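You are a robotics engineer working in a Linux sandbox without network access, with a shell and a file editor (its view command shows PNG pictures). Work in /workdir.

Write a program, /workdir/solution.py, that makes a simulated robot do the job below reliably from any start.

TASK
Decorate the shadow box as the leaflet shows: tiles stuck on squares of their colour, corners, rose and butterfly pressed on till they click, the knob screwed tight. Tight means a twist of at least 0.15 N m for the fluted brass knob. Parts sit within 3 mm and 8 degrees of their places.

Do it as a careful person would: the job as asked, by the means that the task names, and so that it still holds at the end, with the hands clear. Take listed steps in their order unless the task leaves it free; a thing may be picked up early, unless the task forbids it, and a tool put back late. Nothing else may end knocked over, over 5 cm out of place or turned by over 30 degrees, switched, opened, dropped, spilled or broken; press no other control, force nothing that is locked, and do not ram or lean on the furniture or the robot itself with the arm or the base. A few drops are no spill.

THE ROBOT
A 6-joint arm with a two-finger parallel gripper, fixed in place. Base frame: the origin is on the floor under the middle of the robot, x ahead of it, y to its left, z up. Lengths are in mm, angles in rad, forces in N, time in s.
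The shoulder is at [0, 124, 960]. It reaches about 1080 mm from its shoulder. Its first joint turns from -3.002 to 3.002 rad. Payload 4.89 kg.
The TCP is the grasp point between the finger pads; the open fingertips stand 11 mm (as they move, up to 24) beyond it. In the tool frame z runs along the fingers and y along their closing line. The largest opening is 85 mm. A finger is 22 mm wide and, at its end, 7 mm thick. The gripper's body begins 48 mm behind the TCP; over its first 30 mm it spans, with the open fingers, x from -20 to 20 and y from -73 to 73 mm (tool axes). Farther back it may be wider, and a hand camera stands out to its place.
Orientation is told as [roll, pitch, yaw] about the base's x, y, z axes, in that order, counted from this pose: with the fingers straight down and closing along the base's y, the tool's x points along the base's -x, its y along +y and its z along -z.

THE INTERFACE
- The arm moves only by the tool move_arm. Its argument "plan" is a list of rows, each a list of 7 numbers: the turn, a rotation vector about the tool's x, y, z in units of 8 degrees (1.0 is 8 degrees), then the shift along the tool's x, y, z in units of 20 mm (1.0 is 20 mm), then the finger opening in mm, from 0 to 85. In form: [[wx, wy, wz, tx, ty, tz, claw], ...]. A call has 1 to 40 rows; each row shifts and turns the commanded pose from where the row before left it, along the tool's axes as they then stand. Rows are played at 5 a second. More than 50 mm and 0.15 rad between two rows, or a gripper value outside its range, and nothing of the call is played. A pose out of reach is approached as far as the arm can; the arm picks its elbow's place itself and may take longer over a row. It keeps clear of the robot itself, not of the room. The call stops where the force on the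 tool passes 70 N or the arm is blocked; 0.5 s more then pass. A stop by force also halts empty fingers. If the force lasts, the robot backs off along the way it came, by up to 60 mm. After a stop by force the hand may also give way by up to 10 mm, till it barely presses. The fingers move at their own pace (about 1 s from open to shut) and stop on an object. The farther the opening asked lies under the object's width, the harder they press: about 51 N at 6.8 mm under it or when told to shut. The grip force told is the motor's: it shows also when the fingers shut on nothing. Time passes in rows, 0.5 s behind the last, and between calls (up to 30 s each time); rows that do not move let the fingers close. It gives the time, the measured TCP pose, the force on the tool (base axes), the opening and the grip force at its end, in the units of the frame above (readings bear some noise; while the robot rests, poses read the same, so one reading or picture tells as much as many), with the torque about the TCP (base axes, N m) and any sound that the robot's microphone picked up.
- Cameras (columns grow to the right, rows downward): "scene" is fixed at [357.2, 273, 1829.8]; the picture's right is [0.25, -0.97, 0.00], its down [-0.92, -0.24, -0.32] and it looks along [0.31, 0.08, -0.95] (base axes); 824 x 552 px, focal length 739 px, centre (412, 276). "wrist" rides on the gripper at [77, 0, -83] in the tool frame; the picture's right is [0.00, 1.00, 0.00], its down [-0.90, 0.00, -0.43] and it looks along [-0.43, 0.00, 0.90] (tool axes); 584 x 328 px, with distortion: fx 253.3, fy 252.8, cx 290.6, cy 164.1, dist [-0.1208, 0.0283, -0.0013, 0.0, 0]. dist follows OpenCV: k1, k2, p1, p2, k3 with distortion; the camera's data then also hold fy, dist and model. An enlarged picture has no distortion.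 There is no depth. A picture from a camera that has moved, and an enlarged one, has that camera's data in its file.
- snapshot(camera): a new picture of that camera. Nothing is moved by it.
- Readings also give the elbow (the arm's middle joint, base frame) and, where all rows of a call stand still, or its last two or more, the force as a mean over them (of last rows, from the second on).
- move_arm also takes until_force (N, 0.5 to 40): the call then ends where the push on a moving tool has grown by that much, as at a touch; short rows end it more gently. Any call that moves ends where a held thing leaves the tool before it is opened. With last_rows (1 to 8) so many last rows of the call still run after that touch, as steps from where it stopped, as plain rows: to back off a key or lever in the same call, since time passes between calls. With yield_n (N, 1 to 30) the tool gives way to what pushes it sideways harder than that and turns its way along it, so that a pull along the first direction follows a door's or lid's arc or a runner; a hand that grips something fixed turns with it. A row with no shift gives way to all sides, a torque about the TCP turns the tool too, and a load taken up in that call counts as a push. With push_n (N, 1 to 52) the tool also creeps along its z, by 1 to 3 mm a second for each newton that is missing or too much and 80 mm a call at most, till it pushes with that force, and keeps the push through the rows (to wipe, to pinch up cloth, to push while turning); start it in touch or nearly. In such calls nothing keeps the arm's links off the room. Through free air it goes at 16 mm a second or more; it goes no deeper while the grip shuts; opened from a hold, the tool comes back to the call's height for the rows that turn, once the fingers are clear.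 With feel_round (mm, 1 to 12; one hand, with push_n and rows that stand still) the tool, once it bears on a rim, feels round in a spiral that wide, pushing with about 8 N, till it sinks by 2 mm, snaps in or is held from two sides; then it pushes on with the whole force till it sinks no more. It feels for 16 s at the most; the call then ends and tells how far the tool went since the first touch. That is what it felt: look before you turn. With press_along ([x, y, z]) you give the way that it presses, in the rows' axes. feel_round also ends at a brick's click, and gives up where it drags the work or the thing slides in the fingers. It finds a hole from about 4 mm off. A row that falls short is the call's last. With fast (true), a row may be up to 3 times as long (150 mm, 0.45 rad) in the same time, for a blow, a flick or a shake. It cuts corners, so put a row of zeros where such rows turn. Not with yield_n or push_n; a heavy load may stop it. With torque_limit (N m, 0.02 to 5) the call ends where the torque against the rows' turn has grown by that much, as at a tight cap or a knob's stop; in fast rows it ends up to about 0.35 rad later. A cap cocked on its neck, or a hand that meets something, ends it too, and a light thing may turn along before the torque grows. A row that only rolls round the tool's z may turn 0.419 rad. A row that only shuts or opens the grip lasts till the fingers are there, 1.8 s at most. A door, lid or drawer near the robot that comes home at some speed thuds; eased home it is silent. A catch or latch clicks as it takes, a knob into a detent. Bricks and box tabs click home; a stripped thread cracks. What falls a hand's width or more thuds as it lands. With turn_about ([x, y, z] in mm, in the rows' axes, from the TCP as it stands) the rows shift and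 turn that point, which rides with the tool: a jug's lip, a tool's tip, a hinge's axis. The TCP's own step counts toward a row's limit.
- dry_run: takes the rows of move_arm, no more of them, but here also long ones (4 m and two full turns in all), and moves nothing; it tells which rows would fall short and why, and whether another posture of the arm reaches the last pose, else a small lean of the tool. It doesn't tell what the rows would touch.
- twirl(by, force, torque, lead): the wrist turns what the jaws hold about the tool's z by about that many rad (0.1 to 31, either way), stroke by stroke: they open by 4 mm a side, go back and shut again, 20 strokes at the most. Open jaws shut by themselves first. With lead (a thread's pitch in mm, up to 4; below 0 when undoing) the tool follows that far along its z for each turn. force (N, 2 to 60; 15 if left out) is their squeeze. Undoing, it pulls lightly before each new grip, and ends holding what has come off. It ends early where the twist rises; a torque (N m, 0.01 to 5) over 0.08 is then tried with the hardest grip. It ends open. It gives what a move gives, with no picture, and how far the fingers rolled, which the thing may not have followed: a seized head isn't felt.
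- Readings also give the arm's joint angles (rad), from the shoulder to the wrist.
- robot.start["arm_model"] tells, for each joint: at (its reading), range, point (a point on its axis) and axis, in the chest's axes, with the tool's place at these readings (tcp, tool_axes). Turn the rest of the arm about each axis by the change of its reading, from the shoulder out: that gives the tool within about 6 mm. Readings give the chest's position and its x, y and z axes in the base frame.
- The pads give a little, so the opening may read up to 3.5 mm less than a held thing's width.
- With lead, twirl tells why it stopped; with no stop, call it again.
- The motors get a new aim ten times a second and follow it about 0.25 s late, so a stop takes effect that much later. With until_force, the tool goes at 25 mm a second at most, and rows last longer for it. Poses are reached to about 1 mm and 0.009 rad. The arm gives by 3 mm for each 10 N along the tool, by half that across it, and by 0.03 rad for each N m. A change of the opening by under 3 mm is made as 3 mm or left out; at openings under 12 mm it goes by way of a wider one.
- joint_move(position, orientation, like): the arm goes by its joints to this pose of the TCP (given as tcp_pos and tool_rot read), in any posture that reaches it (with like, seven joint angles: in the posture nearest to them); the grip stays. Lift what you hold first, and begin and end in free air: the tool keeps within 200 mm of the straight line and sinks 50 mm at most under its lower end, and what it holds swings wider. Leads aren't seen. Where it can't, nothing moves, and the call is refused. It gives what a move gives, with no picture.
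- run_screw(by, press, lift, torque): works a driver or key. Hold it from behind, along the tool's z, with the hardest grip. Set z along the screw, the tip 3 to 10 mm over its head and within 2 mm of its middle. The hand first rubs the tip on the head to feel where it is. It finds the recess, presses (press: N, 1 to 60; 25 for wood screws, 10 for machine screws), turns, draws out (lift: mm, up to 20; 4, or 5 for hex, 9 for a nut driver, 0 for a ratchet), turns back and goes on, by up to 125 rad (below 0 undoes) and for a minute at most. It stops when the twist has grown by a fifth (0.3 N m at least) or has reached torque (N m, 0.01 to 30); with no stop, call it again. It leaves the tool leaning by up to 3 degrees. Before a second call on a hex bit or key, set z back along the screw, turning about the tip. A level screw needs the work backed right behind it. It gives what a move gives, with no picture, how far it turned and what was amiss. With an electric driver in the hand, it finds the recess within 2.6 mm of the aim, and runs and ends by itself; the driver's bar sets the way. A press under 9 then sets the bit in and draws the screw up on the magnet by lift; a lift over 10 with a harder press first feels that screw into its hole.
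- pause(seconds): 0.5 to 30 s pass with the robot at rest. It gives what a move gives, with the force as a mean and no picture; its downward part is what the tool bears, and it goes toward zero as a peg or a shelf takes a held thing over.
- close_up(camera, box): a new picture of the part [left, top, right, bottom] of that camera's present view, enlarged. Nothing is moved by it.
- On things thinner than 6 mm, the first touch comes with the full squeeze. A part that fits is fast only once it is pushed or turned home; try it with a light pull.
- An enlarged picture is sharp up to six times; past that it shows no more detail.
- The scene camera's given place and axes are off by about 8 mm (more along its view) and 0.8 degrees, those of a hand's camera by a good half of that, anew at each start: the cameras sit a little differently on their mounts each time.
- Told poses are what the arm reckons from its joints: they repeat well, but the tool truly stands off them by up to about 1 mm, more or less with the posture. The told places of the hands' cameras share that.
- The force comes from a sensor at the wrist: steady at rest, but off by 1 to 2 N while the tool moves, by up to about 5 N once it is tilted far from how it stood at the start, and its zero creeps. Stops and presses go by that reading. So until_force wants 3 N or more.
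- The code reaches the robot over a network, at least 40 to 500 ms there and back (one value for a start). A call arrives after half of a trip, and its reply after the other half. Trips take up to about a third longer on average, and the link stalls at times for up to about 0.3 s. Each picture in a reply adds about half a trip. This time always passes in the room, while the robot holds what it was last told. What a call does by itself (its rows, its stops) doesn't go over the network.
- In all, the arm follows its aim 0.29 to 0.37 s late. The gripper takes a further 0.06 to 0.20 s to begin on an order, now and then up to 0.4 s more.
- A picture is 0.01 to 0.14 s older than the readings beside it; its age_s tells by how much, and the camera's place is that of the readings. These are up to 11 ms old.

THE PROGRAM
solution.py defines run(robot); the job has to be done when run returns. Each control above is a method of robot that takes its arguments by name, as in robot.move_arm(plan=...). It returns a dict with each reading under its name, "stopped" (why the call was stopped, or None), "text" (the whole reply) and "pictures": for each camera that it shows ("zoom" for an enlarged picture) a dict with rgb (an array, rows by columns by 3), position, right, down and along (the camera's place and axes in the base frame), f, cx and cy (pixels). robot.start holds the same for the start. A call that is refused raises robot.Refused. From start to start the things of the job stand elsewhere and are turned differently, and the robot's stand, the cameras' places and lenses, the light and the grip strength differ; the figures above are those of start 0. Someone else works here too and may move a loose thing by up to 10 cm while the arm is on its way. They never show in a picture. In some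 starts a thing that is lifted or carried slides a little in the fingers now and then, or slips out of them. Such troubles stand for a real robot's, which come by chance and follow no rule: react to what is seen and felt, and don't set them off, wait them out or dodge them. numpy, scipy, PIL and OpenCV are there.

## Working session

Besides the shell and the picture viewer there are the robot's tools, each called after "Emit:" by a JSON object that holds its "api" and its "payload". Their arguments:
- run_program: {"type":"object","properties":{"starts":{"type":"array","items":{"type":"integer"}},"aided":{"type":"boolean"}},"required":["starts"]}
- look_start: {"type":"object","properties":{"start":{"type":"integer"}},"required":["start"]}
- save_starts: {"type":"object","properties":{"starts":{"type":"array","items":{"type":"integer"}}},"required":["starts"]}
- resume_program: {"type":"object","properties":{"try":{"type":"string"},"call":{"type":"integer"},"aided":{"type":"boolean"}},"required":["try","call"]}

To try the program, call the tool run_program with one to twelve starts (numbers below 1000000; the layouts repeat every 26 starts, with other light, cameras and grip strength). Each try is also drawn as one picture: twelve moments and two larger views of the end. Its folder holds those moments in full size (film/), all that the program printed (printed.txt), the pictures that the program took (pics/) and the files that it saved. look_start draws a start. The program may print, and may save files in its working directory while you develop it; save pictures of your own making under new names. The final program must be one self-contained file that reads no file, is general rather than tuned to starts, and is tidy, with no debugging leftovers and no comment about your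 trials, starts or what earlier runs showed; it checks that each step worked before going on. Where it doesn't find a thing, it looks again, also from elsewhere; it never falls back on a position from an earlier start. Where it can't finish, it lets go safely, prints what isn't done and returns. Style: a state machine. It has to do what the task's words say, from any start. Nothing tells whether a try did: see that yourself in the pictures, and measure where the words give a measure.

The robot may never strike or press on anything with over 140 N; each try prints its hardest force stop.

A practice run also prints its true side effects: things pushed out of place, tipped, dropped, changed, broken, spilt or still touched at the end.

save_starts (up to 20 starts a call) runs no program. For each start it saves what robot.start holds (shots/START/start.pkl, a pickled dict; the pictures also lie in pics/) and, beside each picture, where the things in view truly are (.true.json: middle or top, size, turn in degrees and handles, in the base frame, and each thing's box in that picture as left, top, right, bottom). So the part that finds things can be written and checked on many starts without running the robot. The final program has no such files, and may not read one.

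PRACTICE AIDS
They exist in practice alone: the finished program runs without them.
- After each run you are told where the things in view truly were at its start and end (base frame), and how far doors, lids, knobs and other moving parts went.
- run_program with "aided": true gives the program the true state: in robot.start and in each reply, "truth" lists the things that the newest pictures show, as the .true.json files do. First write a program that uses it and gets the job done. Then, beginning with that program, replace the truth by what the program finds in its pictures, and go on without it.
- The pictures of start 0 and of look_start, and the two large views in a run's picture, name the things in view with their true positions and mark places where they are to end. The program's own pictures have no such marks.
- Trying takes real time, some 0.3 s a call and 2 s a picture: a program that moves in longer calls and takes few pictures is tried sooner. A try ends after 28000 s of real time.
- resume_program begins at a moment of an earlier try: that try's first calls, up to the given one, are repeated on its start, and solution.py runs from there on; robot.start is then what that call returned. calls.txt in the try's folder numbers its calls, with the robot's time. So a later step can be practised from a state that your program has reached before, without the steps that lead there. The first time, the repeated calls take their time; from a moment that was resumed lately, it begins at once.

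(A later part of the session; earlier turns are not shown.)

```bash
cd /workdir; cat src/85* src/90*
```

```text
# ---------------------------------------------------------------- handling

TOUCH = 4.0
DRAGGING = 5.0
STICKING = (15.0,)
CLICKING = (16.0, 30.0, 42.0, 54.0)
TIGHT = 0.25
THREAD_PITCH = 1.0


class Hand:
    """Takes, carries and fastens one part at a time."""

    def __init__(self, robot, arm, planner):
        self.robot = robot
        self.arm = arm
        self.planner = planner
        self.kind = None
        self.held = None  # the part's pose in the tool's frame

    @property
    def holding(self):
        return self.held is not None and abs(self.arm.width - self.kind.width) < 5

    @property
    def load(self):
        return apply(self.held, self.kind.shape.corners) if self.holding else NOTHING

    def height_over(self, seat):
        return (self.arm.pose @ self.held)[2, 3] - seat[2, 3]

    def carry(self, tool):
        self.arm.move(*self.planner.route(tool, self.load))

    def reach_for(self, tool, opening):
        self.arm.claw = opening
        self.carry(tool @ frame((0, 0, -HOVER)))
        self.arm.approach(tool @ frame((0, 0, -24)))

    def take(self, kind, tool, pose):
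        """Goes the last of the way to a part that lies in this pose, shuts the fingers and lifts."""
        arm = self.arm
        arm.settle(tool @ frame((0, 0, -20)), 0.5)
        if arm.feel(20 * tool[:3, 2], 2 * TOUCH, step=2.5):
            if (tool[:3, 3] - arm.pose[:3, 3]) @ tool[:3, 2] > 3:
                raise Setback(f"the fingers met something on the way to the {kind.name}")
            arm.move(shifted(arm.aim, 0.8 * UP))
        arm.rest()
        self.kind, self.held = kind, inverse(arm.pose) @ pose
        self.held[1, 3] = 0
        arm.grip(kind.width - 10)
        if not self.holding:
            raise Setback(f"the fingers did not get the {kind.name}")
        self.lift()

    def drag(self, tool, point, step):
        """Sets the shut fingertips on a point of a part and slides it along."""
        arm = self.arm
        arm.grip(0)
        self.carry(shifted(tool, 15 * UP))
        arm.tare()
        if not arm.feel(-20 * UP, TOUCH, step=1.5):
            raise Setback("the fingertips met nothing")
        arm.bear(DRAGGING)
        arm.play([slid(arm.aim, point, step * share) for share in np.linspace(0, 1, 24)],
                 push_n=DRAGGING, press_along=(-arm.aim[2, :3]).tolist())
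        arm.move(self.planner.above(arm.aim, 30), step=6.0)

    def lift(self):
        """Lifts the held part; one that turns out to be fast on the box is left there."""
        arm = self.arm
        if self.planner.bench.over_box(arm.pose[:3, 3]) and arm.feel(12 * UP, TOUCH + max(arm.force[2], 0)):
            self.let_go()
            raise Setback(f"the {self.kind.name} is caught on the box")
        arm.move(self.planner.above(arm.aim, 30), step=10.0)

    def let_go(self, back=HOVER):
        arm = self.arm
        self.held = None
        arm.grip(max(arm.claw, arm.width + 2 * GAP))
        arm.move(self.planner.above(arm.aim @ frame((0, 0, -back)), 0), step=12.0)

    def lay_down(self):
        """Lays the part on level ground and tells its pose there."""
        tool = self.planner.resting_place(self.kind, self.held)
        self.carry(shifted(tool, 35 * UP))
        self.arm.approach(shifted(tool, 10 * UP))
        self.arm.feel(-20 * UP, TOUCH, step=1.2)
        pose = self.arm.pose @ self.held
        self.let_go()
        return pose

    def put_on(self, seat, entry):
        """Lowers the part over its pin or stud till it bears on something; feels for the hole if need be."""
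        arm = self.arm
        tool = seat @ inverse(self.held)
        highest = entry - 3 if self.kind is KNOB else 4 if entry else 3
        arm.approach(shifted(tool, (entry + 18) * UP))
        arm.settle(shifted(tool, max(entry + 4, 11) * UP))
        arm.tare()
        arm.heard = ""
        self.lower_onto(seat)
        if entry and self.height_over(seat) > highest:
            arm.rest(push_n=10, feel_round=5)
            arm.bear(TOUCH)
        if self.height_over(seat) > highest:
            raise Setback(f"the {self.kind.name} does not go down to its seat")

    def lower_onto(self, seat):
        """Lowers the part till it is borne; a mere brush with a pin does not count."""
        arm = self.arm
        for _ in range(4):
            if not arm.feel(-(self.height_over(seat) + 6) * UP, TOUCH, step=0.9):
                raise Setback(f"the {self.kind.name} met nothing where the box should be")
            arm.rest()
            if arm.force[2] > 2 or self.height_over(seat) < 3:
                break
        arm.bear(1.5 * TOUCH)

    @property
    def clicked(self):
        return "snap" in self.arm.heard or "click" in self.arm.heard

    def press(self, pushes):
        """Presses harder and harder, till the last push or a click."""
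        for push in pushes:
            self.arm.bear(push)
            if self.clicked:
                return
        self.arm.rest(4)

    def press_with_fingertips(self, seat, pushes):
        """Presses on the part that was just let go, and tells by how much it then stands too high."""
        arm = self.arm
        arm.grip(0)
        axes = swing(arm.aim[:3, 2], -UP) @ arm.aim[:3, :3]
        tool = frame(apply(seat, (self.kind.shape.height + tip_length(0)) * UP), axes)
        arm.approach(shifted(tool, 13 * UP))
        arm.tare()
        if not arm.feel(-17 * UP, TOUCH, step=1.5):
            raise Setback(f"the {self.kind.name} is not under the fingertips")
        self.press(pushes)
        excess = arm.pose[2, 3] - tool[2, 3]
        arm.move(self.planner.above(tool, 30), step=5.0)
        arm.grip(70)
        return excess

    def twirl(self, turns, **options):
        arm = self.arm
        reply = arm.read(self.robot.twirl(by=2 * np.pi * turns, lead=np.sign(turns) * THREAD_PITCH, **options))
        arm.aim, arm.claw = arm.pose, arm.width
        return reply

    def screw(self):
        """Turns the knob down its stud till the twist is there."""
        self.arm.bear(TOUCH / 2)
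        for _ in range(5):
            if "rose to the torque" in self.twirl(3, force=20, torque=TIGHT)["text"]:
                return
        raise Setback("the knob does not get tight")

    def unscrew(self, tool, held):
        """Takes a knob that has jammed off its stud again."""
        arm = self.arm
        arm.claw = KNOB.width + 2 * GAP
        arm.approach(tool)
        for _ in range(6):
            self.twirl(-3, force=50)
            if arm.width < KNOB.width + 2:
                self.held = held
                arm.grip(KNOB.width - 10)
                return


# ---------------------------------------------------------------- the job

PATIENCE = 130  # states gone through for one place before giving up
SURE = 2.0  # the score of a part that the robot itself has just put somewhere
ORNAMENT_SIDE = ((-70, 330), (130, 330))
TILE_SIDE = ((130, -300), (-70, -300))
ELSEWHERE = ((-60, 0), (-40, 450), (240, -340), (240, 330))


class State(Enum):
    FIND_BOX = auto()
    SURVEY = auto()
    CHOOSE = auto()
    SEARCH = auto()
    LOCATE = auto()
    DRAG = auto()
    PICK = auto()
    LAY_DOWN = auto()
    AIM = auto()
    FASTEN = auto()
    PRESS = auto()
    CHECK = auto()
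    RECOVER = auto()
    LEAVE = auto()
    DONE = auto()


class Job:
    """The state machine: each state is a method that gives the next state."""

    def __init__(self, robot):
        self.robot = robot
        self.arm = Arm(robot)
        self.bench = Bench(np.eye(4), np.eye(4))
        self.planner = Planner(self.arm, self.bench)
        self.eyes = Eyes(robot, self.arm, self.bench, self.planner)
        self.hand = Hand(robot, self.arm, self.planner)
        self.part = self.place = self.way_round = self.last_grip = None
        self.effort = 0
        self.searches = 0
        self.troubles = []

    def run(self):
        state = State.FIND_BOX
        while state is not State.DONE:
            self.effort += 1
            if self.effort > PATIENCE:
                state = State.LEAVE
            try:
                state = getattr(self, state.name.lower())()
            except (Setback, self.robot.Refused) as why:
                print(f"{state.name}: {why}")
                state = State.DONE if state is State.LEAVE else State.RECOVER
        missing = [place.kind.name for place in self.bench.places if not place.done]
        print(f"Not done: {', '.join(missing) or 'anything'}." if missing or not self.bench.places
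              else "The box is decorated.")

    @property
    def seat(self):
        """The pose that the present part is to have."""
        return self.bench.box @ self.way_round

    def open_places(self, kind=None):
        """The empty places of the leaflet's present step."""
        places = [place for place in self.bench.places if not place.done]
        return [place for place in places if place.step == places[0].step and kind in (None, place.kind)]

    def trouble_with(self, part):
        """How often an attempt at this part, where it now lies, has failed."""
        return sum(other.kind is part.kind and np.linalg.norm(other.pose[:2, 3] - part.pose[:2, 3]) < 15
                   for other in self.troubles)

    def find_box(self):
        self.eyes.find_box()
        colours = self.eyes.study_box()
        self.eyes.study_boards()
        self.bench.places = leaflet(colours)
        return State.SURVEY

    def survey(self):
        for x, y in ORNAMENT_SIDE + TILE_SIDE:
            self.eyes.survey(apply(self.bench.desk, (x, y, 0)))
        return State.CHOOSE

    def choose(self):
        self.part = None
        if not self.open_places():
            return State.LEAVE
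        parts = [part for part in self.bench.loose if self.open_places(part.kind) and self.trouble_with(part) < 4]
        if not parts:
            return State.SEARCH
        self.part = max(parts, key=lambda part: part.score - 0.3 * self.trouble_with(part))
        return State.LOCATE

    def search(self):
        sides = TILE_SIDE + ELSEWHERE + ORNAMENT_SIDE
        looks = list(product((0, 1.4, -1.4), sides if self.open_places()[0].kind.tile else sides[::-1]))
        if self.searches == len(looks):
            print(f"No {self.open_places()[0].kind.name} is to be found.")
            return State.LEAVE
        turn, (x, y) = looks[self.searches]
        self.searches += 1
        self.eyes.survey(apply(self.bench.desk, (x, y, 0)), turn, {place.kind for place in self.open_places()})
        return State.CHOOSE

    def locate(self):
        self.arm.claw = 85.0
        self.eyes.locate(self.part, (0, 1.6, -1.6, 2.8)[self.trouble_with(self.part)])
        return State.PICK

    def drag(self):
        part = self.part
        tool, point, step = self.planner.drag(part)
        self.hand.drag(tool, point, step)
        self.troubles.append(Part(part.kind, part.pose))
        part.pose, part.score = slid(part.pose, point, step), SURE
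        return State.CHOOSE

    def pick(self):
        part, kind = self.part, self.part.kind
        tool = self.planner.grasp(part, self.open_places(kind))
        if tool is None:
            return State.DRAG
        self.hand.reach_for(tool, kind.width + 2 * GAP)
        seen, agreement = self.eyes.glance(*kind.face, part.pose, turns=kind.symmetry <= 4)
        if agreement < 0.5 or np.linalg.norm(seen[:3, 3] - part.pose[:3, 3]) > 3:
            raise Setback(f"the {kind.name} is not where it was")
        self.hand.take(kind, seen @ inverse(part.pose) @ tool, seen)
        self.bench.loose.remove(part)
        return State.AIM if kind.tile or tilt_of(part.pose) < 0.01 else State.LAY_DOWN

    def lay_down(self):
        self.bench.loose.append(Part(self.part.kind, self.hand.lay_down(), SURE))
        return State.CHOOSE

    def aim(self):
        hand, kind, fixed = self.hand, self.part.kind, self.bench.fixed()
        options = [(cost, seat, place) for place in self.open_places(kind)
                   for cost, seat in self.planner.seatings(place, hand.held, fixed)]
        if not options or lean_of(hand.held) > STRAIGHT:
            return State.LAY_DOWN
        _, self.way_round, self.place = min(options, key=lambda option: option[0])
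        tool = self.seat @ inverse(hand.held)
        hand.carry(self.planner.above(tool @ frame((0, 32, 0) if kind is TRIM else (-18, 0, 0)), 55))
        box = self.eyes.box_near(self.place)
        if box is None:
            self.eyes.find_box_again(hand.load)
            return State.AIM
        self.bench.box = self.eyes.box_by_pin(box, self.place)
        held, agreement = self.eyes.in_hand(kind, hand.held)
        if agreement < 0.5:
            raise Setback(f"the {kind.name} has slid in the fingers")
        hand.held = held
        return State.FASTEN

    def fasten(self):
        hand, kind = self.hand, self.part.kind
        hand.put_on(self.seat, self.place.entry)
        if kind is KNOB:
            hand.screw()
        elif kind in CLICKS:
            hand.press(CLICKING)
            self.arm.bear(TOUCH)
        self.part.pose, self.last_grip = self.seat, (self.arm.pose, hand.held)
        if kind is TRIM or kind in CLICKS and hand.clicked:
            hand.let_go()
            return State.CHECK
        hand.let_go(kind.shape.height - kind.floor + 12)
        return State.PRESS

    def press(self):
        hand, kind = self.hand, self.part.kind
        pushes = CLICKING if kind in CLICKS else STICKING if kind.tile else (TOUCH,)
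        excess = hand.press_with_fingertips(self.seat, pushes)
        if kind in CLICKS and not hand.clicked:
            raise Setback(f"the {kind.name} does not click")
        if excess > 2.8:
            if kind is KNOB:
                hand.unscrew(*self.last_grip)
            raise Setback(f"the {kind.name} stands too high")
        return State.CHECK

    def check(self):
        kind = self.part.kind
        box = self.eyes.box_near(self.place)
        if box is None:
            self.eyes.find_box_again(NOTHING)
        else:
            self.bench.box = box
        seen, agreement = self.eyes.on_seat(kind, self.seat)
        error = difference(seen, self.seat)
        off = np.linalg.norm(error[:3]) > (2.3 if kind.tile else 4) or abs(error[5]) > np.radians(7)
        if off or agreement < 0.2:
            if agreement > 0.3:
                self.bench.loose.append(Part(kind, seen, SURE))
                self.part = None
            raise Setback(f"the {kind.name} does not sit in its place")
        self.place.done = True
        self.effort = self.searches = 0
        return State.CHOOSE

    def recover(self):
        arm, hand, part = self.arm, self.hand, self.part
        if not self.bench.places:
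            return State.FIND_BOX
        if part is not None:
            last_seen = part.pose if hand.held is None else arm.pose @ hand.held
            if hand.holding:
                hand.lift()
                self.lay_down()
            else:
                self.troubles.append(Part(part.kind, part.pose))
                hand.let_go()
            self.part, arm.claw = None, 85.0
            self.eyes.survey(last_seen[:3, 3], lost={place.kind for place in self.open_places()})
        return State.CHOOSE

    def leave(self):
        arm, hand = self.arm, self.hand
        if hand.holding:
            try:
                hand.lay_down()
            except Setback:
                arm.feel((self.bench.desk[2, 3] - arm.pose[2, 3]) * UP, TOUCH, step=3.0)
        hand.let_go()
        if self.bench.places:
            over_front = apply(self.bench.desk, (-120, 0, 280))
            arm.move(*self.planner.route(arm.kinematics.pose(over_front, -UP, 0)))
        return State.DONE


def run(robot):
    Job(robot).run()
```

```bash
cd /workdir; cat src/65* src/70* src/75*
```

```text
def sliding(pose, shift, turn):
    """The freedom to slide in a pose's own xy plane and to turn about its z."""
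    x, y, z = pose[:3, :3].T
    return np.array([np.r_[x * shift, 0, 0, 0], np.r_[y * shift, 0, 0, 0], np.r_[0, 0, 0, z * turn]])


def search(picture, kind, ground, half, cell, count, colour=0):
    """Likely poses, with their scores, of parts that lie level about a point on the ground."""
    face, colours = kind.face
    ring = face.widest
    plane = frame(ground + ring[0, 2] * UP)
    plan = picture.plan_view(colour_score(picture, colours[colour]), plane, half, cell)
    yaws = np.arange(0, 2 * np.pi / kind.symmetry, 4 / kind.shape.radius)
    found = match(plan, plane, cell, [ring[:, :2]], 5, yaws, count, apart=1.3 * kind.shape.radius)
    return [(score, shifted(pose, -ring[0, 2] * UP)) for score, pose in found]


def crossing(eyes, points):
    """The point nearest to all the lines from each eye through its point."""
    across = [np.eye(3) - np.outer(ray, ray) for ray in unit(np.array(points) - eyes)]
    return np.linalg.solve(sum(across), sum(a @ eye for a, eye in zip(across, eyes)))


def hollowness(views, pose):
    """How much duller it is at a pose's origin than just round it, as at a hole."""
    def vividness(picture, radius):
        red, _, blue = sample(picture.rgb, picture.project(apply(pose, raised(circle(radius), 0)))[None])[0].T
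        return max(np.median(abs(red - blue)), 1)

    return np.mean([1 - vividness(view.picture, 1.6) / vividness(view.picture, 5.4) for view in views])


def keyhole_forward(views, pose):
    """The trim's outline is the same from both ends: this turns its x toward the keyhole."""
    return max((pose, pose @ frame(yaw=np.pi)),
               key=lambda way: hollowness(views, way @ frame((KEYHOLE, 0, TRIM_SHAPE.height))))


def resting_pose(kind, views, guess, ground):
    """How a part lies, from two views of it: level on the ground if that fits, else propped up or fallen."""
    face = kind.face[0]
    spot = (0, 0, face.widest[0, 2])
    hits = []
    for view in views:
        found = search(view.picture, kind, guess[:3, 3], kind.shape.radius + 35, kind.shape.radius / 30, 3)
        hits.append(max(found, key=lambda hit: hit[0] - np.linalg.norm(hit[1][:3, 3] - guess[:3, 3]) / 80))
    middle = crossing([view.picture.pose[:3, 3] for view in views], [apply(pose, spot) for _, pose in hits])
    axes = max(hits, key=lambda hit: hit[0])[1][:3, :3]
    pose = frame(middle - spot, axes)
    pose, agreement = fit(face, views, pose, np.diag([8, 8, 6, 0, 0, 0.3])[[0, 1, 2, 5]])
    beneath = ground.height(apply(pose, np.vstack([kind.shape.widest * share for share in (0.2, 0.7, 1.15)])))
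    borne = abs(beneath - pose[2, 3]) < 2.5
    options = [(agreement + (0.25 if borne.all() else 0.08 if borne.any() else -0.15), pose, agreement)]
    if options[0][0] > 1:
        return pose, agreement
    tilts = [tilt * axes @ heading(way) for tilt in (0.3, 0.6) for way in np.arange(4) * np.pi / 2]
    if kind in (KNOB, ROSE):
        tilts += [tilt * heading(way) for tilt in (1.57, 2.2, 2.9) for way in np.arange(8) * np.pi / 4]
    looks = [(face, views)]
    if kind.tile:
        looks.append((kind.shape, [View(view.picture, kind.colours[:1]) for view in views]))
    for shape, views in looks:
        for tilt in tilts:
            pose = frame(middle, rotation(tilt) @ axes) @ frame(np.negative(spot if shape is face else shape.middle))
            pose, agreement = fit(shape, views, pose, np.diag([8, 8, 6, 0.3, 0.3, 0.3]))
            lowest = apply(pose, kind.shape.corners)[:, 2].min()
            sunk, afloat = ramp(beneath.min() - lowest, 2, 7), ramp(lowest - beneath.max(), 2, 7)
            hole = ramp(hollowness(views, pose), 0.2, 0.5) - 0.5 if tilt_of(pose) > 2.5 else 0
            options.append((agreement - 0.3 * sunk - 0.1 * afloat + 0.4 * hole, pose, agreement))
        if max(option[0] for option in options) > 0.85:
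            break
    return max(options, key=lambda option: option[0])[1:]


# ---------------------------------------------------------------- keeping clear

TABLE = np.array([[-190, -500], [400, -500], [400, 600], [-190, 600]])
LEAFLET = np.array([(x, y, z) for x, z in ((142, 0), (272, 266)) for y in (-208, 208)])
HEAP_HEIGHT = 70.0
USUAL_TABLE_HEIGHT = 730.0
NOTHING = np.zeros((0, 3))


def ball(radius):
    directions = grid(*[(-1, 0, 1)] * 3)
    return radius * unit(directions[directions.any(1)])


def hand_points(opening):
    """Points round the gripper and its camera, and how much room each is to have beneath it."""
    tip, inner = tip_length(opening), opening / 2
    tips = grid(np.linspace(-11, 11, 7), [inner, inner + 4, inner + 8], [tip])
    finger = np.vstack([grid([-12, 0, 12], [inner, inner + 14], [tip - 15]),
                        grid([-16, 0, 16], [inner + 10, inner + 28], [tip - 36])])
    body = np.vstack([grid([-22, 22], [0, 30, 55 + opening / 4], [-45]),
                      grid([-40, 0, 40], [0, 40, 72], [-80]),
                      ball(28) + (82, 0, -93), ball(28) + (-52, 0, -120)])
    points = np.vstack([tips, finger, body])
    room = np.repeat([0.5, 2.0, 5.0], [len(tips), len(finger), len(body)])
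    return np.vstack([points, points * [1, -1, 1]]), np.r_[room, room]


class Terrain:
    """A map, in 1 mm cells, of how high things stand on the table."""

    ORIGIN = np.array([-420, -720])

    def __init__(self, desk):
        self.to_desk = inverse(desk)
        self.cells = np.full((900, 1440), desk[2, 3], np.float32)

    def index(self, points):
        return np.int32(np.round(apply(self.to_desk, points)[..., :2] - self.ORIGIN))

    def add(self, points, grow=0):
        """Raises the ground under a convex body to the height of its top."""
        polygon = cv2.convexHull(self.index(points))[:, 0]
        low, high = np.maximum(polygon.min(0) - grow - 1, 0), np.maximum(polygon.max(0) + grow + 2, 0)
        window = self.cells[low[0]:high[0], low[1]:high[1]]
        if window.size:
            mask = np.zeros(window.shape, np.uint8)
            polygon = [np.int32(polygon - low)[:, ::-1]]
            cv2.fillPoly(mask, polygon, 1)
            cv2.polylines(mask, polygon, True, 1, max(2 * grow, 1))
            window[mask > 0] = np.maximum(window[mask > 0], points[:, 2].max())

    def add_shape(self, shape, pose, grow):
        for solid in shape.solids:
            self.add(apply(pose, solid.reshape(-1, 3)), grow)

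    def height(self, points):
        index = np.clip(self.index(points), 0, np.array(self.cells.shape) - 1)
        return self.cells[index[..., 0], index[..., 1]]

    def room(self, points):
        return points[..., 2] - self.height(points)

    def level_round(self, points):
        """How far round each point the ground is level."""
        steps = cv2.morphologyEx(self.cells, cv2.MORPH_GRADIENT, np.ones((3, 3)))
        return ndimage.distance_transform_edt(steps < 0.1)[tuple(self.index(points).T)]


class Bench:
    """What is known of the table and the things on it."""

    def __init__(self, desk, box):
        self.desk = desk
        self.box = box
        self.places = []
        self.loose = []
        self.heaps = []

    def ground(self, grow=0):
        """What a part may lie on."""
        terrain = Terrain(self.desk)
        for side in (-1, 1):
            board = raised(rectangle(*BOARD_HALF) + (0, side * BOARD_APART), BOARD_HEIGHT)
            terrain.add(apply(self.desk, board), max(grow - 1, 0))
        terrain.add(apply(self.box, raised(rectangle(BOX_HALF), -BOX_DEPTH)))
        terrain.add_shape(BOX_TOP, self.box, grow)
        return terrain

    def fixed(self, grow=1):
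        """All that the hand must not touch."""
        terrain = self.ground(grow)
        for place in self.places:
            if place.done:
                terrain.add_shape(place.kind.shape, self.box @ place.seat, grow)
            elif place.entry:
                terrain.add(apply(self.box @ place.seat, raised(circle(POST_RADIUS), 0)), grow)
                if place.kind is KNOB:
                    terrain.add(apply(self.box @ place.seat, raised(circle(3), place.entry)), grow)
                else:
                    terrain.add_shape(PIN, self.box @ place.seat @ frame(place.pin), grow)
        for share in np.linspace(0.02, 1, 50):
            ledge = LEAFLET[:2] + share * (LEAFLET[2:] - LEAFLET[:2])
            terrain.add(apply(self.desk, np.vstack([ledge, ledge + (150, 0, 0)])), 10)
        for wall in (grid([TABLE[1, 0], 480], [-720, 720], [900]), grid([-420, 480], [TABLE[2, 1], 720], [900])):
            terrain.add(apply(self.desk, wall))
        for heap in self.heaps:
            terrain.add(heap)
        return terrain

    def crowded(self, grow, without=None):
        """The same with the loose parts."""
        terrain = self.fixed(grow)
        for part in self.loose:
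            if part is not without:
                terrain.add_shape(part.kind.shape, part.pose, grow + 2)
        return terrain

    def over_box(self, point):
        return abs(apply(inverse(self.box), point)[:2]).max() < BOX_HALF

    def on_table(self, point, margin=0.0):
        local = apply(inverse(self.desk), point)[..., :2]
        return np.all((local > TABLE[0] + margin) & (local < TABLE[2] - margin), axis=-1)


# ---------------------------------------------------------------- planning moves

GAP = 4.5
HOVER = 45.0
STRAIGHT = 0.2


@lru_cache(maxsize=None)
def grips(kind):
    """Poses of the tool in a part's frame, each with a lift off the ground and a cost; cheapest first."""
    found = []
    rises = (0, 2.5, 5, 7) if kind is KNOB else (0, 1.2, 2.4)
    for closing, lean, spot, rise in product(kind.closings, np.radians(np.arange(-180, 180, 5)), kind.spots, rises):
        if abs(lean) > 1.3 and kind not in (KNOB, ROSE):
            continue
        y = heading(np.radians(closing))
        z = rotation(y * lean) @ -UP
        x = np.cross(y, z)
        tip = np.array([spot, 0, kind.waist]) + (kind.waist - kind.floor) * z
        if abs(lean) <= 1.3 and kind is not KNOB:
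            tip += x * np.sign(x[2]) * min(6, 15 * abs(lean))
            tip[2] = kind.floor + 11 * abs(x[2])
        cost = 10 * abs(lean) + 2 * rise / rises[-1] + 0.05 * abs(spot)
        if kind is BUTTERFLY:
            cost += 4 * y[1] ** 2
            tip[2] += 1.5 * ramp(abs(y[1]), 0.3, 0.5)
        tool = frame(tip - tip_length(kind.width) * z, np.column_stack([x, y, z]))
        found.append((cost, tool, rise))
    return sorted(found, key=lambda grip: grip[0])


def lean_of(held):
    """The angle between the fingers and the axis of a part, from its pose in the tool's frame."""
    return angle_between(held[:3, 2], -UP)


class Planner:
    """Chooses poses and ways that the arm reaches and that touch nothing."""

    def __init__(self, arm, bench):
        self.arm = arm
        self.kinematics = arm.kinematics
        self.bench = bench
        self.link = ball(52)

    def room(self, tool, terrain, hand):
        """The least room to spare under the hand and the wrist."""
        points, wanted = hand
        links = self.kinematics.links(tool)[:, None] + self.link
        return min((terrain.room(apply(tool, points)) - wanted).min(), terrain.room(links).min())

    def free(self, tool, terrain, hand, margin=6.0):
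        return self.kinematics.reaches(tool, margin) and self.room(tool, terrain, hand) >= 0

    def above(self, tool, lift):
        """The pose lifted, and drawn in where the arm would not reach it otherwise."""
        tool = shifted(tool, lift * UP)
        for _ in range(60):
            if self.kinematics.slack(tool) < 2:
                tool = shifted(tool, -2 * self.kinematics.outward(tool[:3, 3]))
        return tool

    def route(self, end, load=NOTHING):
        """Waypoints to a pose: up, across at the lowest safe height, and down."""
        kinematics, start = self.kinematics, self.arm.aim
        terrain = self.bench.crowded(10)
        np.maximum(terrain.cells, self.bench.desk[2, 3] + BOARD_HEIGHT + KNOB_SHAPE.height, out=terrain.cells)
        hand = np.vstack([hand_points(self.arm.width)[0], hand_points(self.arm.claw)[0], load]), 10.0
        tips = np.array([apply(pose, (0, 0, TIP)) for pose in (start, end)])
        halfway = apply(inverse(self.bench.desk), tips.mean(0))
        front = apply(self.bench.desk, (-70, np.clip(halfway[1], -330, 330), 0))
        for height, detour in sorted(product((55, 70, 90, 115, 150, 200, 260, 330), (0, 1)),
                                     key=lambda option: option[0] + 70 * option[1]):
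            heights = np.maximum(tips[:, 2], self.bench.desk[2, 3] + height)
            way = [self.above(pose, lift) for pose, lift in zip((start, end), heights - tips[:, 2])]
            if detour:
                turning = np.r_[front[:2], heights.mean() + TIP]
                way[1:1] = [kinematics.pose(turning, pose[:3, 2], kinematics.roll(pose)) for pose in way]
            legs = (pose for a, b in zip(way, way[1:]) for pose in kinematics.between(a, b, 15))
            if all(kinematics.slack(pose) > 0 and self.room(pose, terrain, hand) >= 0 for pose in legs):
                return way + [end]
        raise Setback("there is no clear way")

    def vantages(self, point, distance, sides=(0.0,), roll=0.0):
        """Tool poses that show a point to the hand camera, at these places across its picture."""
        kinematics, terrain = self.kinematics, self.bench.crowded(10)
        sight = self.bench.fixed()
        hand = hand_points(self.arm.claw)[0], 22.0
        options = []
        for lean, turn, far in product(np.arange(-0.3, 1.0, 0.1), np.linspace(-2.8, 2.8, 15), (1, 1.3, 1.7)):
            tool = kinematics.pose(point + 150 * UP, unit(np.tan(lean) * kinematics.outward(point) - UP), turn)
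            tools = [shifted(tool, point - apply(tool @ MOUNT, far * distance * unit((side / far, -0.18, 1))))
                     for side in sides]
            eyes = np.array([apply(pose, MOUNT[:3, 3]) for pose in tools])
            rays = point + (eyes - point) * np.linspace(0.1, 1, 30)[:, None, None]
            cost = (3 * max(angle_between(eyes.mean(0) - point, UP), 0.3) + abs(lean) + 0.4 * abs(turn - roll)
                    + 2 * (sight.room(rays).min(0) < 8).sum() + 6 * far)
            options.append((cost, tools))
        for _, tools in sorted(options, key=lambda option: option[0]):
            if all(self.free(tool, terrain, hand) for tool in tools):
                return tools
        raise Setback("there is nowhere to look from")

    def seatings(self, place, held, terrain):
        """The ways round, as poses in the box's frame, in which a part held like this can be put on; best first."""
        kind, found = place.kind, []
        hand = hand_points(kind.width + 2 * GAP)
        for yaw in np.arange(kind.symmetry) * 2 * np.pi / kind.symmetry:
            seat = place.seat @ frame(yaw=yaw)
            tool = self.bench.box @ seat @ inverse(held)
            roll = self.kinematics.roll(tool)
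            if abs(roll) < self.kinematics.max_roll - 0.08 and self.free(shifted(tool, 2 * UP), terrain, hand, 10):
                found.append((0.3 * abs(roll), seat))
        return sorted(found, key=lambda option: option[0])

    def grasp(self, part, places):
        """The tool pose in which a part is best taken, if the fingers can get at it."""
        terrains = self.bench.fixed(), self.bench.crowded(3, without=part)
        return self.best_grip(part.kind, part.pose, places, terrains)[1]

    def best_grip(self, kind, pose, places, terrains, best_cost=np.inf):
        """The cost and the tool pose of the best grip; best is one that also serves to put the part on."""
        fixed, crowded = terrains
        hand, shut = hand_points(kind.width + 2 * GAP), hand_points(kind.width)
        best = None
        for cost, grip, rise in grips(kind):
            if cost >= best_cost:
                break
            tool = shifted(pose @ grip, rise * UP)
            if tool[2, 2] > -0.4 or not self.free(tool, fixed, shut):
                continue
            way_in = [tool @ frame((0, 0, -back)) for back in (0, 8, 20, HOVER)]
            cost += 0.3 * abs(self.kinematics.roll(tool)) + 0.5 * angle_between(tool[:3, 2], -UP)
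            if cost >= best_cost or not all(self.free(step, fixed, hand) for step in way_in):
                continue
            cost += 2 * max((crowded.room(apply(step, hand[0])) < 0).sum() for step in way_in)
            held = inverse(tool) @ pose
            direct = places if lean_of(held) < STRAIGHT else []
            cost += min((seat[0] for place in direct for seat in self.seatings(place, held, fixed)), default=4)
            if cost < best_cost:
                best_cost, best = cost, tool
        return best_cost, best

    def fingertips_on(self, point, step, terrain):
        """The most upright tool pose in which the shut fingertips can touch a point and take it a step along."""
        kinematics, hand = self.kinematics, hand_points(0)
        for lean, side, roll in product(np.arange(0, 1.1, 0.15), (0, 0.7, -0.7), (0, 0.8, -0.8, 1.6, -1.6, 2.4, -2.4)):
            outward = rotation(UP * (side - step[5] / 2)) @ kinematics.outward(point)
            tool = kinematics.pose(point, unit(np.tan(lean) * outward - UP), roll)
            tips = apply(tool, grid([-11, 11], [-7, 7], [tip_length(0)]))
            tool = shifted(tool, point - tips[tips[:, 2] < tips[:, 2].min() + 0.5].mean(0))
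            if all(self.free(shifted(slid(tool, point, step * share), up * UP), terrain, hand)
                   for share, up in ((0, 1), (1, 1), (0.5, 1), (0, 20))):
                return tool
        return None

    def drag(self, part):
        """How to slide a part to where the fingers can get at it: the tool's pose, the spot touched, its step."""
        kind = part.kind
        terrains = self.bench.fixed(), self.bench.crowded(3, without=part)
        obstacles = self.bench.crowded(0, without=part)
        spots, turns = ((-40, 0, 40), (0, -0.4, 0.4, -0.8, 0.8)) if kind is TRIM else ((0,), (0,))
        best_cost, best = np.inf, None
        for length, turn, spot, way in product((25, 45), turns, spots, np.radians(ANY_WAY[::2])):
            point = apply(part.pose, (spot, 0, kind.shape.height))
            step = np.r_[length * heading(way), turn * UP]
            sweep = [slid(part.pose, point, step * share) for share in (0.25, 0.5, 0.75, 1)]
            rim = np.array([apply(pose, kind.shape.points[::4]) for pose in sweep])
            cost = length / 15 + 2 * abs(turn) + 30 * np.clip(-obstacles.room(rim) - 1.5, 0, 10).mean()
            if cost >= min(best_cost, 30) or not self.bench.on_table(sweep[-1][:3, 3], 25):
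                continue
            tool = self.fingertips_on(point, step, obstacles)
            if tool is not None:
                still_no_grip = np.linalg.norm(sweep[-1][:3, 3] - self.kinematics.base) / 5
                cost += self.best_grip(kind, sweep[-1], [], terrains, min(best_cost, still_no_grip))[0]
                if cost < best_cost:
                    best_cost, best = cost, (tool, point, step)
        if best is None:
            raise Setback(f"the fingers cannot get at the {kind.name}")
        return best

    def clear_spots(self, kind, near, terrain):
        """Spots of level ground in easy reach on which a part may be laid, best first."""
        bench, kinematics = self.bench, self.kinematics
        local = grid(np.arange(-120, 81, 12), np.arange(-440, 441, 12), [0])
        spots = apply(bench.desk, local)
        spots[:, 2] = terrain.height(spots)
        level = terrain.level_round(spots)
        costs = (np.linalg.norm(spots - near, axis=1) + abs(local[:, 0] + 30)
                 + 25 * np.maximum(max(kind.shape.radius + 10, 45) - level, 0))
        return [spots[k] for k in np.argsort(costs)
                if level[k] > kind.width / 2 + 3 and not bench.over_box(spots[k])
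                and spots[k, 2] < bench.desk[2, 3] + BOARD_HEIGHT + 1
                and kinematics.slack(kinematics.pose(spots[k] + 40 * UP, -UP, 0)) > 25]

    def resting_place(self, kind, held):
        """A tool pose that lays the held part down upright, else tilted so that it tips upright, else on its side."""
        kinematics, terrain = self.kinematics, self.bench.crowded(4)
        hand = hand_points(kind.width + 2 * GAP)
        spots = self.clear_spots(kind, (self.arm.pose @ held)[:3, 3], terrain)[:120:3]
        hinge = unit(np.cross(inverse(held)[:3, 2], -UP))
        tilts = (0, 0.15, np.pi / 2) if kind is KNOB else (0, 0.5, 0.9, 1.05, 1.15, 1.25, np.pi / 2)
        for tilt, spot in product(tilts, spots):
            options = []
            for yaw in np.radians(ANY_WAY):
                pose = frame(axes=rotation(UP * yaw) @ rotation(hinge * tilt))
                under = np.r_[apply(pose, kind.shape.middle)[:2], apply(pose, kind.shape.corners)[:, 2].min()]
                pose = shifted(pose, spot - under)
                tool = pose @ inverse(held)
                if (tool[2, 2] < -0.25 and np.ptp(terrain.height(apply(pose, kind.shape.points))) < 0.1
                        and all(self.free(shifted(tool, up * UP), terrain, hand) for up in (3, HOVER))):
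                    options.append((abs(kinematics.roll(tool)) + 5 * pose[:3, 2] @ kinematics.outward(spot), tool))
            if options:
                return min(options, key=lambda option: option[0])[1]
        raise Setback(f"there is no room to lay the {kind.name} down")
```

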